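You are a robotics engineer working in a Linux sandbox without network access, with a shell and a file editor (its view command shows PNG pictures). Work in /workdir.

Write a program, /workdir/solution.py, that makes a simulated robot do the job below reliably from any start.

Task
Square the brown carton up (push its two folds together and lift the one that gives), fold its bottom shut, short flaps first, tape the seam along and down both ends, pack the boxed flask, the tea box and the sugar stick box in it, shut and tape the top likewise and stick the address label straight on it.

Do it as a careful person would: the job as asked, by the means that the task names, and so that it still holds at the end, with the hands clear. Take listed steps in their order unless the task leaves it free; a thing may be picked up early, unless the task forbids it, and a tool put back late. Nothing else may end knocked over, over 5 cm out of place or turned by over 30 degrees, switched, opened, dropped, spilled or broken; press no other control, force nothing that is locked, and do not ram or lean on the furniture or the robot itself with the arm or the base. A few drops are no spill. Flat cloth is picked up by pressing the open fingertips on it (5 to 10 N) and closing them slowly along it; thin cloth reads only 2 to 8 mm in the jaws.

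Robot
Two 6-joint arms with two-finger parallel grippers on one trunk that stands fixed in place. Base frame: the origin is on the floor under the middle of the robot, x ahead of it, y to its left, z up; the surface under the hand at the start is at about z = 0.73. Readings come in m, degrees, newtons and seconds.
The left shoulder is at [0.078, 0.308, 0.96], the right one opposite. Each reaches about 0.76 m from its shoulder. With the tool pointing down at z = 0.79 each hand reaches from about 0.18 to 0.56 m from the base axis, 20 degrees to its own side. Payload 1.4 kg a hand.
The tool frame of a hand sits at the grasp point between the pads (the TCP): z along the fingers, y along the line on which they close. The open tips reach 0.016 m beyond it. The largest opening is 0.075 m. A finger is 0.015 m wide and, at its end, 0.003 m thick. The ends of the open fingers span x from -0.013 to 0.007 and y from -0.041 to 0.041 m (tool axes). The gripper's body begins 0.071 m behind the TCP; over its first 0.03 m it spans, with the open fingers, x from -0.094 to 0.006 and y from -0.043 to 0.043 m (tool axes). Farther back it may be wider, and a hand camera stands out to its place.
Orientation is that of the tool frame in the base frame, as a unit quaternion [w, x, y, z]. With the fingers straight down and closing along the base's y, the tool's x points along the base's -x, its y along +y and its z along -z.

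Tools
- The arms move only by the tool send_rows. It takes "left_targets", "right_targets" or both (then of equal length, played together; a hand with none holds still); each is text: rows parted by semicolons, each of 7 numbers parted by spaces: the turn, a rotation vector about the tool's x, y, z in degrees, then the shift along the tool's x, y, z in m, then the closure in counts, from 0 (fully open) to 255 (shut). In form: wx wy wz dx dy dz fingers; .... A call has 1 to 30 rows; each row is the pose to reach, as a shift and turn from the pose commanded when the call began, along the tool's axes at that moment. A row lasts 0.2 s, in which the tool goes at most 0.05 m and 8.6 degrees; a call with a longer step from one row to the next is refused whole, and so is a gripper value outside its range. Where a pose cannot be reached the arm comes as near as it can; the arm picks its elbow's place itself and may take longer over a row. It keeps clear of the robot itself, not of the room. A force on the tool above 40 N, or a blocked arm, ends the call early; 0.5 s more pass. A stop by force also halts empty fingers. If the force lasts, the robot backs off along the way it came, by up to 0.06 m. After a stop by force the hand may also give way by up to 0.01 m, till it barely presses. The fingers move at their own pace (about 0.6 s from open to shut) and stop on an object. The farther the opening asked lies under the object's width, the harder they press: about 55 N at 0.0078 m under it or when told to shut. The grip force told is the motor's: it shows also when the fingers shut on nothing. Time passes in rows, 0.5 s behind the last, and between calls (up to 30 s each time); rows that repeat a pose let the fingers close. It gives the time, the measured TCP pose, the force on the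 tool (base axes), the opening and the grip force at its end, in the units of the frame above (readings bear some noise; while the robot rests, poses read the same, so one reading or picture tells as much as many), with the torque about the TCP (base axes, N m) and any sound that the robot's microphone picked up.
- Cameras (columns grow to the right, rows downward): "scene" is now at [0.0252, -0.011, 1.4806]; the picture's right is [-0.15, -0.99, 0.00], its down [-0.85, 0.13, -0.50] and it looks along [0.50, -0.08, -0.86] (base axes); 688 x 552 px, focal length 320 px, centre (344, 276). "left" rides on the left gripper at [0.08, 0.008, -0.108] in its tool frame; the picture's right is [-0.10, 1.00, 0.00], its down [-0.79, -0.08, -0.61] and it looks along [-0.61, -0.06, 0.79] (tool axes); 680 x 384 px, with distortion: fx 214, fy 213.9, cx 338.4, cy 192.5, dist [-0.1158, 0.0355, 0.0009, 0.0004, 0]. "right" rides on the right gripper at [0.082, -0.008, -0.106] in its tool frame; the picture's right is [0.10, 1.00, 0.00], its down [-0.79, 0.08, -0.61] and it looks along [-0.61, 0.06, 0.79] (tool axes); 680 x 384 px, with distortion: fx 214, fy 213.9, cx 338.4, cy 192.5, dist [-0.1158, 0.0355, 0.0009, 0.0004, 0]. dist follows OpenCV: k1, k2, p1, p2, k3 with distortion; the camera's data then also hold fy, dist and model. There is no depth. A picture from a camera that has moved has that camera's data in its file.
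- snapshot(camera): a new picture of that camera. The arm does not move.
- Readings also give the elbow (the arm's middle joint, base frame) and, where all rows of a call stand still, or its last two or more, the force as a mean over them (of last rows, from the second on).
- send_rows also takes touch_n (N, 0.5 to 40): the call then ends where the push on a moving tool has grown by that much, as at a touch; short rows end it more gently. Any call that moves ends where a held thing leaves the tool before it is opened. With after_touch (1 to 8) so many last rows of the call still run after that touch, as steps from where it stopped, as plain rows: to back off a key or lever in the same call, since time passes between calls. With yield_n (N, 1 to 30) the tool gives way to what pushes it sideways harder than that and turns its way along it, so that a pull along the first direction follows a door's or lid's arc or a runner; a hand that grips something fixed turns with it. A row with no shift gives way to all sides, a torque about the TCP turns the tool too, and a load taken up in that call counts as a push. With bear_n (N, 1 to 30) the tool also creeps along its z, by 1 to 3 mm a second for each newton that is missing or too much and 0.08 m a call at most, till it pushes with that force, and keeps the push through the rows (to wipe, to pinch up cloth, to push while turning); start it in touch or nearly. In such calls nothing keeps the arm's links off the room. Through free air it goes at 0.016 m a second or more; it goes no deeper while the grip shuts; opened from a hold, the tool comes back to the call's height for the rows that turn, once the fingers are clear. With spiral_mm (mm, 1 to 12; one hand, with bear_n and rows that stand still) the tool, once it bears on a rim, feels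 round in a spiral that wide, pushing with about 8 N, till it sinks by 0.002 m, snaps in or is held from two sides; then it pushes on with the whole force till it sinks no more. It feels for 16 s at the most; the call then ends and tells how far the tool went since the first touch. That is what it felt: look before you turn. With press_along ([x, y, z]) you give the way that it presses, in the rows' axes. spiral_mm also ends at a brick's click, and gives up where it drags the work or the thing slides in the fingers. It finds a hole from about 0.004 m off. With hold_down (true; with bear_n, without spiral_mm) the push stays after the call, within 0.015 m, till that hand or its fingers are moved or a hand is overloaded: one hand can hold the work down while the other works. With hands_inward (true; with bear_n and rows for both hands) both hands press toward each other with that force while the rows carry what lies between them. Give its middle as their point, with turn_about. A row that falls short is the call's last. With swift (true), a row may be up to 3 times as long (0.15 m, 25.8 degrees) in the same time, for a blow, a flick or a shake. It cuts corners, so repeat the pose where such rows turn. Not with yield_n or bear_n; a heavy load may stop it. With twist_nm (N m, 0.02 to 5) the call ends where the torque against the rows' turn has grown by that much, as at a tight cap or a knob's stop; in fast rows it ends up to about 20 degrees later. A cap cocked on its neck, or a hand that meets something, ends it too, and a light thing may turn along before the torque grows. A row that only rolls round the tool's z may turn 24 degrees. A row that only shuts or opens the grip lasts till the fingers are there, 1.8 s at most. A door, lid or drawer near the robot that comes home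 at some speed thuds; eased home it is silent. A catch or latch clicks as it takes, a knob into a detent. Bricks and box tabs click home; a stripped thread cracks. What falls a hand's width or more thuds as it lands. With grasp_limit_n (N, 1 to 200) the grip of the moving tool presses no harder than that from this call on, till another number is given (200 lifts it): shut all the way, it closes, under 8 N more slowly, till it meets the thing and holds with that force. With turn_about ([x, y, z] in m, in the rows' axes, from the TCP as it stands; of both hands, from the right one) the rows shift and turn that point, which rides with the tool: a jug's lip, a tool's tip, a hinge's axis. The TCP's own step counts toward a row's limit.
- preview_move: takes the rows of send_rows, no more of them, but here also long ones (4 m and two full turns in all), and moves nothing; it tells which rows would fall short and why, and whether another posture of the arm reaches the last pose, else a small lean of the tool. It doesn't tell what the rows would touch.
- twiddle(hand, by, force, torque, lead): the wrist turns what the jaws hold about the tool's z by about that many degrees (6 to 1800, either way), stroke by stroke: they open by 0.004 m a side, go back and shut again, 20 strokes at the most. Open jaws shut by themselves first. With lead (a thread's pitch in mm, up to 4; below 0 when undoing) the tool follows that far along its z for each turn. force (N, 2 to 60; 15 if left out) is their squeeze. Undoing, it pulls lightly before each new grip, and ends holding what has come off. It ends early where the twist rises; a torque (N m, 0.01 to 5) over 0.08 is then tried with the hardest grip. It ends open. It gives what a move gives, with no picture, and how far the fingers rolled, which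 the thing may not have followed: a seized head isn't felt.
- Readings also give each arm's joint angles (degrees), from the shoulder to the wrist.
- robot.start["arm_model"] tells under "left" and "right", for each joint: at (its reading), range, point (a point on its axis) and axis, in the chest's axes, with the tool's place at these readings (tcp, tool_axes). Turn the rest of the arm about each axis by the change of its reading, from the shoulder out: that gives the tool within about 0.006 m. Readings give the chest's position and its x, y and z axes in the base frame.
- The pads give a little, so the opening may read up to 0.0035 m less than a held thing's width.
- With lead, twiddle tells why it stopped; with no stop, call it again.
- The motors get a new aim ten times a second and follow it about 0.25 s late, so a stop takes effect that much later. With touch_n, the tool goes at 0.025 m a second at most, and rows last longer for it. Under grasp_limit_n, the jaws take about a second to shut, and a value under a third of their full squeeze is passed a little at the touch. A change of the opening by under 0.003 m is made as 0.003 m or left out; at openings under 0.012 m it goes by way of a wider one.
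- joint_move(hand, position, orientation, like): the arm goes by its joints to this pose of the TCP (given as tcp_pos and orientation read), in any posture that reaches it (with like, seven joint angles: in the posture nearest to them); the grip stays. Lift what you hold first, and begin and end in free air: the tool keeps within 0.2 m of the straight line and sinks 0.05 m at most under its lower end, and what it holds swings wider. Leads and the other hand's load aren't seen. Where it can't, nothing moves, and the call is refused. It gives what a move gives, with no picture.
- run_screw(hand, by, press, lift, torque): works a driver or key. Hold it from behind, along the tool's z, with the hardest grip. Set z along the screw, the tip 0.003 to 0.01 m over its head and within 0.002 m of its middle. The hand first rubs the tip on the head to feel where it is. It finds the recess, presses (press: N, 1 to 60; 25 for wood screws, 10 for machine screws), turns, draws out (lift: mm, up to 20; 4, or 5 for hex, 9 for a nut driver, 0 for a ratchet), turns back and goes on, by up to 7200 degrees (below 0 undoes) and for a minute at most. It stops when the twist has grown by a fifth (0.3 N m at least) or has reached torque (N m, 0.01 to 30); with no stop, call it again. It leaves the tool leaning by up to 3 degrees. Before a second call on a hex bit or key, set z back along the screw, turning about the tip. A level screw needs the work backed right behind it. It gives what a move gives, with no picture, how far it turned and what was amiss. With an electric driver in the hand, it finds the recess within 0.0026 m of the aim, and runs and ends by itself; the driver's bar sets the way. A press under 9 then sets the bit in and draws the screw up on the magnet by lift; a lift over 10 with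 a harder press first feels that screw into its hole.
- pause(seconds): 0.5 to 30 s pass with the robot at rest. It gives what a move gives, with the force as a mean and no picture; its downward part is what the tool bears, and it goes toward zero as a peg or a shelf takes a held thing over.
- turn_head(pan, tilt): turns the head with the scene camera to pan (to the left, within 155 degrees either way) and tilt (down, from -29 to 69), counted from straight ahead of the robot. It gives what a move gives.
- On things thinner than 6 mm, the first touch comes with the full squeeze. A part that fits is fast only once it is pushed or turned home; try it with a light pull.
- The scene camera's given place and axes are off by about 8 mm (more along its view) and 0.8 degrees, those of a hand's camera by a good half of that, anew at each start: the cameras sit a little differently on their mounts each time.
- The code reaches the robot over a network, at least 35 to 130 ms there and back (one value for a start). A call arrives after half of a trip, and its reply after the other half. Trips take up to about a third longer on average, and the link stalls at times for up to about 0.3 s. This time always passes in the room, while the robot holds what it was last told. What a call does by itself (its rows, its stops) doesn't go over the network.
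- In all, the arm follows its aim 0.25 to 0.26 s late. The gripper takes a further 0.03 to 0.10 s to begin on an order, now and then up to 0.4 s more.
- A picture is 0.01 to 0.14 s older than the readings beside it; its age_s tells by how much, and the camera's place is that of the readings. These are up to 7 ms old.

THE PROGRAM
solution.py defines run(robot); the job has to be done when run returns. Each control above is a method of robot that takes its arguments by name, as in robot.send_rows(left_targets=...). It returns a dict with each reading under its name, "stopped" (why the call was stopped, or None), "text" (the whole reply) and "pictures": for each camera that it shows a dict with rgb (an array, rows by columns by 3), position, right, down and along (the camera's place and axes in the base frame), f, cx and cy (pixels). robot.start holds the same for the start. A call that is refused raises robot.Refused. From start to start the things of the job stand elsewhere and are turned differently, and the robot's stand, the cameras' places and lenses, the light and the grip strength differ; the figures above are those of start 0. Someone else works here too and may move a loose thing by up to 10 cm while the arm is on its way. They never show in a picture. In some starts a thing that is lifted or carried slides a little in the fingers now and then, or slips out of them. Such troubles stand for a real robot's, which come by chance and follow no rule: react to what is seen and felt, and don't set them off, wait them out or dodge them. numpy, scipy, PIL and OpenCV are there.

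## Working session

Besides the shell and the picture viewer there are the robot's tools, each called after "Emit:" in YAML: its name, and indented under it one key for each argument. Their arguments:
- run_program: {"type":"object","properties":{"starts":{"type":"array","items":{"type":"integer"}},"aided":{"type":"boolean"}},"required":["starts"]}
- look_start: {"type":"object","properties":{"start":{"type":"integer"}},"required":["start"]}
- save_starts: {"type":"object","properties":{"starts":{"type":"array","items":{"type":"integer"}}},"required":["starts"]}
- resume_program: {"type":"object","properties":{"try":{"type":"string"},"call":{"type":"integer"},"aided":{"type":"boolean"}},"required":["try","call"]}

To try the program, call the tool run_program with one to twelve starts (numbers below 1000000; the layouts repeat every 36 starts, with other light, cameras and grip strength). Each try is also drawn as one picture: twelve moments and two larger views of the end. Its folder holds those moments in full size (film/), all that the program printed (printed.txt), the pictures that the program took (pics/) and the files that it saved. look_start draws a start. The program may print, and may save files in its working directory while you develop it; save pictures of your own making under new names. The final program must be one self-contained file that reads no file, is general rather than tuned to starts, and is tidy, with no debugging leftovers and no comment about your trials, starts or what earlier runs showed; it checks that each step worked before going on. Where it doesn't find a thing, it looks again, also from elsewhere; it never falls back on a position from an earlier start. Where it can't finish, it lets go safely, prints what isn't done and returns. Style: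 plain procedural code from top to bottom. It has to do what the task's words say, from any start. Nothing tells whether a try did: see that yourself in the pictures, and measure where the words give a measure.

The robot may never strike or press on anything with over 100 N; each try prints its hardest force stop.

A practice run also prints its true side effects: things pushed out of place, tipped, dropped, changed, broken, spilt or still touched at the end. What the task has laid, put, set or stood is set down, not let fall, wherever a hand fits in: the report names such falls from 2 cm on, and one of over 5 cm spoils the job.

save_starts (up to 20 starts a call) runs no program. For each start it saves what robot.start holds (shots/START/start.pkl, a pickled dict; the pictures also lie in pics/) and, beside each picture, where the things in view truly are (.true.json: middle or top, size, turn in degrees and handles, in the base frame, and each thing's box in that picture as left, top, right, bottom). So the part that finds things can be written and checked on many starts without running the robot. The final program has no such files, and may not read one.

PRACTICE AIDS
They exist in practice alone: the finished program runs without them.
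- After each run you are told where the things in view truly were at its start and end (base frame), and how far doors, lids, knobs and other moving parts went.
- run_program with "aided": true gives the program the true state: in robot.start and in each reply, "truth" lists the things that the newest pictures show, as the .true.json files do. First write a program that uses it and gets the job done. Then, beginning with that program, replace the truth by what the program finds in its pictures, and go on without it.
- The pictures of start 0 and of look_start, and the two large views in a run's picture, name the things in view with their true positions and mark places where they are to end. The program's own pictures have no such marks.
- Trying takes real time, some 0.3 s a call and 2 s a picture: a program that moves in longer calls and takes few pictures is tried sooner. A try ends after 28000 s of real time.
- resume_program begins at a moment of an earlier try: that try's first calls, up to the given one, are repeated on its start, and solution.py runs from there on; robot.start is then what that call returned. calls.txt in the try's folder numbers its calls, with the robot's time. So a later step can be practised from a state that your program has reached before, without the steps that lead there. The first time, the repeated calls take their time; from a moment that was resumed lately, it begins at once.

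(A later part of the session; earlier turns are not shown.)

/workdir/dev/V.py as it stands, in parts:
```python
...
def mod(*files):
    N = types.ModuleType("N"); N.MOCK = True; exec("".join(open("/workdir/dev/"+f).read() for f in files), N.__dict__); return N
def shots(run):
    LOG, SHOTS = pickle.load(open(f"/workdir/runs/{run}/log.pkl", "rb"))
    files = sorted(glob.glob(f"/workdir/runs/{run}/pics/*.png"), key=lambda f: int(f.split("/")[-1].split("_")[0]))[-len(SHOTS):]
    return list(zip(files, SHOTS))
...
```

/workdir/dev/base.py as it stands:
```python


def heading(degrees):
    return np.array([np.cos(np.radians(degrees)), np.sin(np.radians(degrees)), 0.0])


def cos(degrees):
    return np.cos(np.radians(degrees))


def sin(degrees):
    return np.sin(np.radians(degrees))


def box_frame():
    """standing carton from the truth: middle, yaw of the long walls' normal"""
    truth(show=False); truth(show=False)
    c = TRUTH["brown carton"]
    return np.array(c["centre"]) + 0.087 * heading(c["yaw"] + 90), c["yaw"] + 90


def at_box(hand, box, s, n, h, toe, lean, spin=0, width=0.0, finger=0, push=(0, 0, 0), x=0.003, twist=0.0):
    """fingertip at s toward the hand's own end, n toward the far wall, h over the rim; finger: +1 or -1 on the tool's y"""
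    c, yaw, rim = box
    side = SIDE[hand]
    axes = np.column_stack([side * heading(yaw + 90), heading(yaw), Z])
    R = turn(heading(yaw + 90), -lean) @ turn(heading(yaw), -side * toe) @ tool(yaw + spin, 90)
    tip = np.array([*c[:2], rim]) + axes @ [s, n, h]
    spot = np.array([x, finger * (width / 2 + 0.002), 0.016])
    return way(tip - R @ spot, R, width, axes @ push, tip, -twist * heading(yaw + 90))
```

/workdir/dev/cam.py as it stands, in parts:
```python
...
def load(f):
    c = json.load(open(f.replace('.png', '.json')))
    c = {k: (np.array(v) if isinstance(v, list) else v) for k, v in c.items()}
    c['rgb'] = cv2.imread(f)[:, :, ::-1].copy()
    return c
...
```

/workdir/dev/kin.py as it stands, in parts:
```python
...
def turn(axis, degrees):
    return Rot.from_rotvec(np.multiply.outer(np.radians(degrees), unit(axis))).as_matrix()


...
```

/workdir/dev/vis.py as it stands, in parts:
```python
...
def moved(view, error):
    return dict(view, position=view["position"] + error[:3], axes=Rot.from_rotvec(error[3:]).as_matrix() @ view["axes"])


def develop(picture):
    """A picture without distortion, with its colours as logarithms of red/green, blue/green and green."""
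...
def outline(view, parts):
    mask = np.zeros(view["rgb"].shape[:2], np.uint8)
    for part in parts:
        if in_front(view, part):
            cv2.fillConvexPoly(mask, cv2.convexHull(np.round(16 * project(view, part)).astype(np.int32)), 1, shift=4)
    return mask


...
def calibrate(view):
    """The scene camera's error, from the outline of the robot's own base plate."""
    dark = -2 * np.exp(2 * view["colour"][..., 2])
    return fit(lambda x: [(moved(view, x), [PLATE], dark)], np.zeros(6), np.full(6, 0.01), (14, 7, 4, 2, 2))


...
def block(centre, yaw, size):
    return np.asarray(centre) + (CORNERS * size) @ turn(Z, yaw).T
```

```bash
cd /workdir/dev; python - <<'E'
from V import *
N = mod("kin.py","base.py","vis.py")
np.set_printoptions(precision=2)
for run in('083_start0','083_start3','083_start9','083_start19','083_start27'):
    S=shots(run); T={}
    for f,(cam,last,seen) in S: T.update(seen)
    v=N.develop(load(S[1][0])); x,n=N.calibrate(v); v=N.moved(v,x)
    def st(name,parts,er=3,ring=False):
        m=N.outline(v,parts); m=(cv2.dilate(m,np.ones((9,9)))-cv2.dilate(m,np.ones((4,4))) if ring else cv2.erode(m,np.ones((er,er))))>0
        c=v['colour'][m]; return '%s %s %s %s'%(name,*np.percentile(c,[10,50,90],axis=0))
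    G=T['red tape gun']; R=N.turn(N.Z,G['yaw']); c=np.array(G['centre'])
    B=lambda n:N.block(T[n]['centre'],T[n]['yaw'],T[n]['size'])
    L=T.get('leaflet',G); Lq=np.array(L['centre'])+np.array([[-.21,-.0965,-.133],[.21,-.0965,-.133],[.21,0,.132],[-.21,0,.132]])@N.turn(N.Z,L['yaw']).T
    out=[st('handle',[N.block(c+R@[-.09,-.018,0],G['yaw'],(.126,.022,.03))]),st('roll',[c+np.array([[.033+.055*N.cos(a),.0075+.055*N.sin(a),z] for a in range(0,360,20) for z in(-.024,.024)])@R.T]),
         st('flask',[B('boxed flask')]),st('shadow',[B('boxed flask')],ring=True),st('feeder',[B('label feeder')]),st('label',[B('address label')]),st('leaf',[Lq]) if L is not G else '']
    print(run,v['rgb'][300:340,200:240].mean((0,1)).round()); print('   '+'\n   '.join(out if run in('083_start3','083_start19') else out[2:4]+out[6:]))
E
```

```text
083_start0 [120. 141. 148.]
   flask [-0.25 -0.03 -0.57] [-0.1   0.06 -0.43] [0.05 0.14 0.11]
   shadow [-0.01 -0.01 -0.26] [ 0.01  0.   -0.11] [ 0.03  0.01 -0.01]
   leaf [ 0.18 -0.35 -0.23] [ 0.19 -0.15  0.36] [ 0.35 -0.14  0.45]
083_start3 [ 84. 113. 122.]
   handle [ 0.93 -0.22 -1.43] [ 1.21 -0.14 -1.1 ] [ 1.31 -0.05 -0.88]
   roll [ 0.52 -0.86 -1.  ] [ 0.61 -0.71 -0.67] [ 1.29 -0.21 -0.32]
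   flask [-0.28 -0.04 -0.63] [-0.13  0.08 -0.45] [0.05 0.14 0.1 ]
   shadow [-0.01 -0.01 -0.23] [ 0.01  0.   -0.01] [0.02 0.01 0.09]
   feeder [ 0.   -0.15 -1.17] [ 0.14 -0.08 -0.23] [0.18 0.04 0.62]
   label [ 0.17 -0.15  0.28] [ 0.18 -0.14  0.57] [ 0.19 -0.12  0.64]
   leaf [ 0.19 -0.34 -0.25] [ 0.2  -0.16  0.38] [ 0.34 -0.15  0.47]
083_start9 [ 91. 115. 134.]
   flask [-0.24 -0.04 -0.6 ] [-0.09  0.06 -0.42] [0.05 0.14 0.1 ]
   shadow [-0.02 -0.01 -0.28] [ 0.    0.01 -0.1 ] [0.04 0.02 0.05]
   leaf [ 0.19 -0.33 -0.2 ] [ 0.2  -0.16  0.4 ] [ 0.34 -0.15  0.48]
083_start19 [ 80.  96. 105.]
   handle [ 0.91 -0.21 -1.5 ] [ 1.23 -0.15 -1.22] [ 1.34 -0.07 -0.83]
   roll [ 0.52 -0.9  -1.  ] [ 0.62 -0.74 -0.75] [ 1.32 -0.25 -0.31]
   flask [-0.28 -0.04 -0.62] [-0.13  0.07 -0.46] [0.06 0.15 0.1 ]
   shadow [-0.01 -0.01 -0.19] [ 0.    0.   -0.08] [0.02 0.01 0.02]
   feeder [ 0.01 -0.13 -1.11] [ 0.16 -0.11 -0.11] [0.18 0.01 0.64]
   label [ 0.17 -0.14  0.31] [ 0.18 -0.13  0.59] [ 0.18 -0.11  0.65]
   leaf [ 0.19 -0.36 -0.26] [ 0.2  -0.16  0.39] [ 0.35 -0.15  0.47]
083_start27 [60. 78. 90.]
   flask [-0.26 -0.03 -0.75] [-0.13  0.07 -0.49] [0.05 0.14 0.07]
   shadow [-0.01 -0.01 -0.24] [-0.    0.   -0.06] [0.01 0.01 0.09]
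   leaf [ 0.19 -0.35 -0.23] [ 0.2  -0.15  0.4 ] [ 0.35 -0.15  0.48]
```

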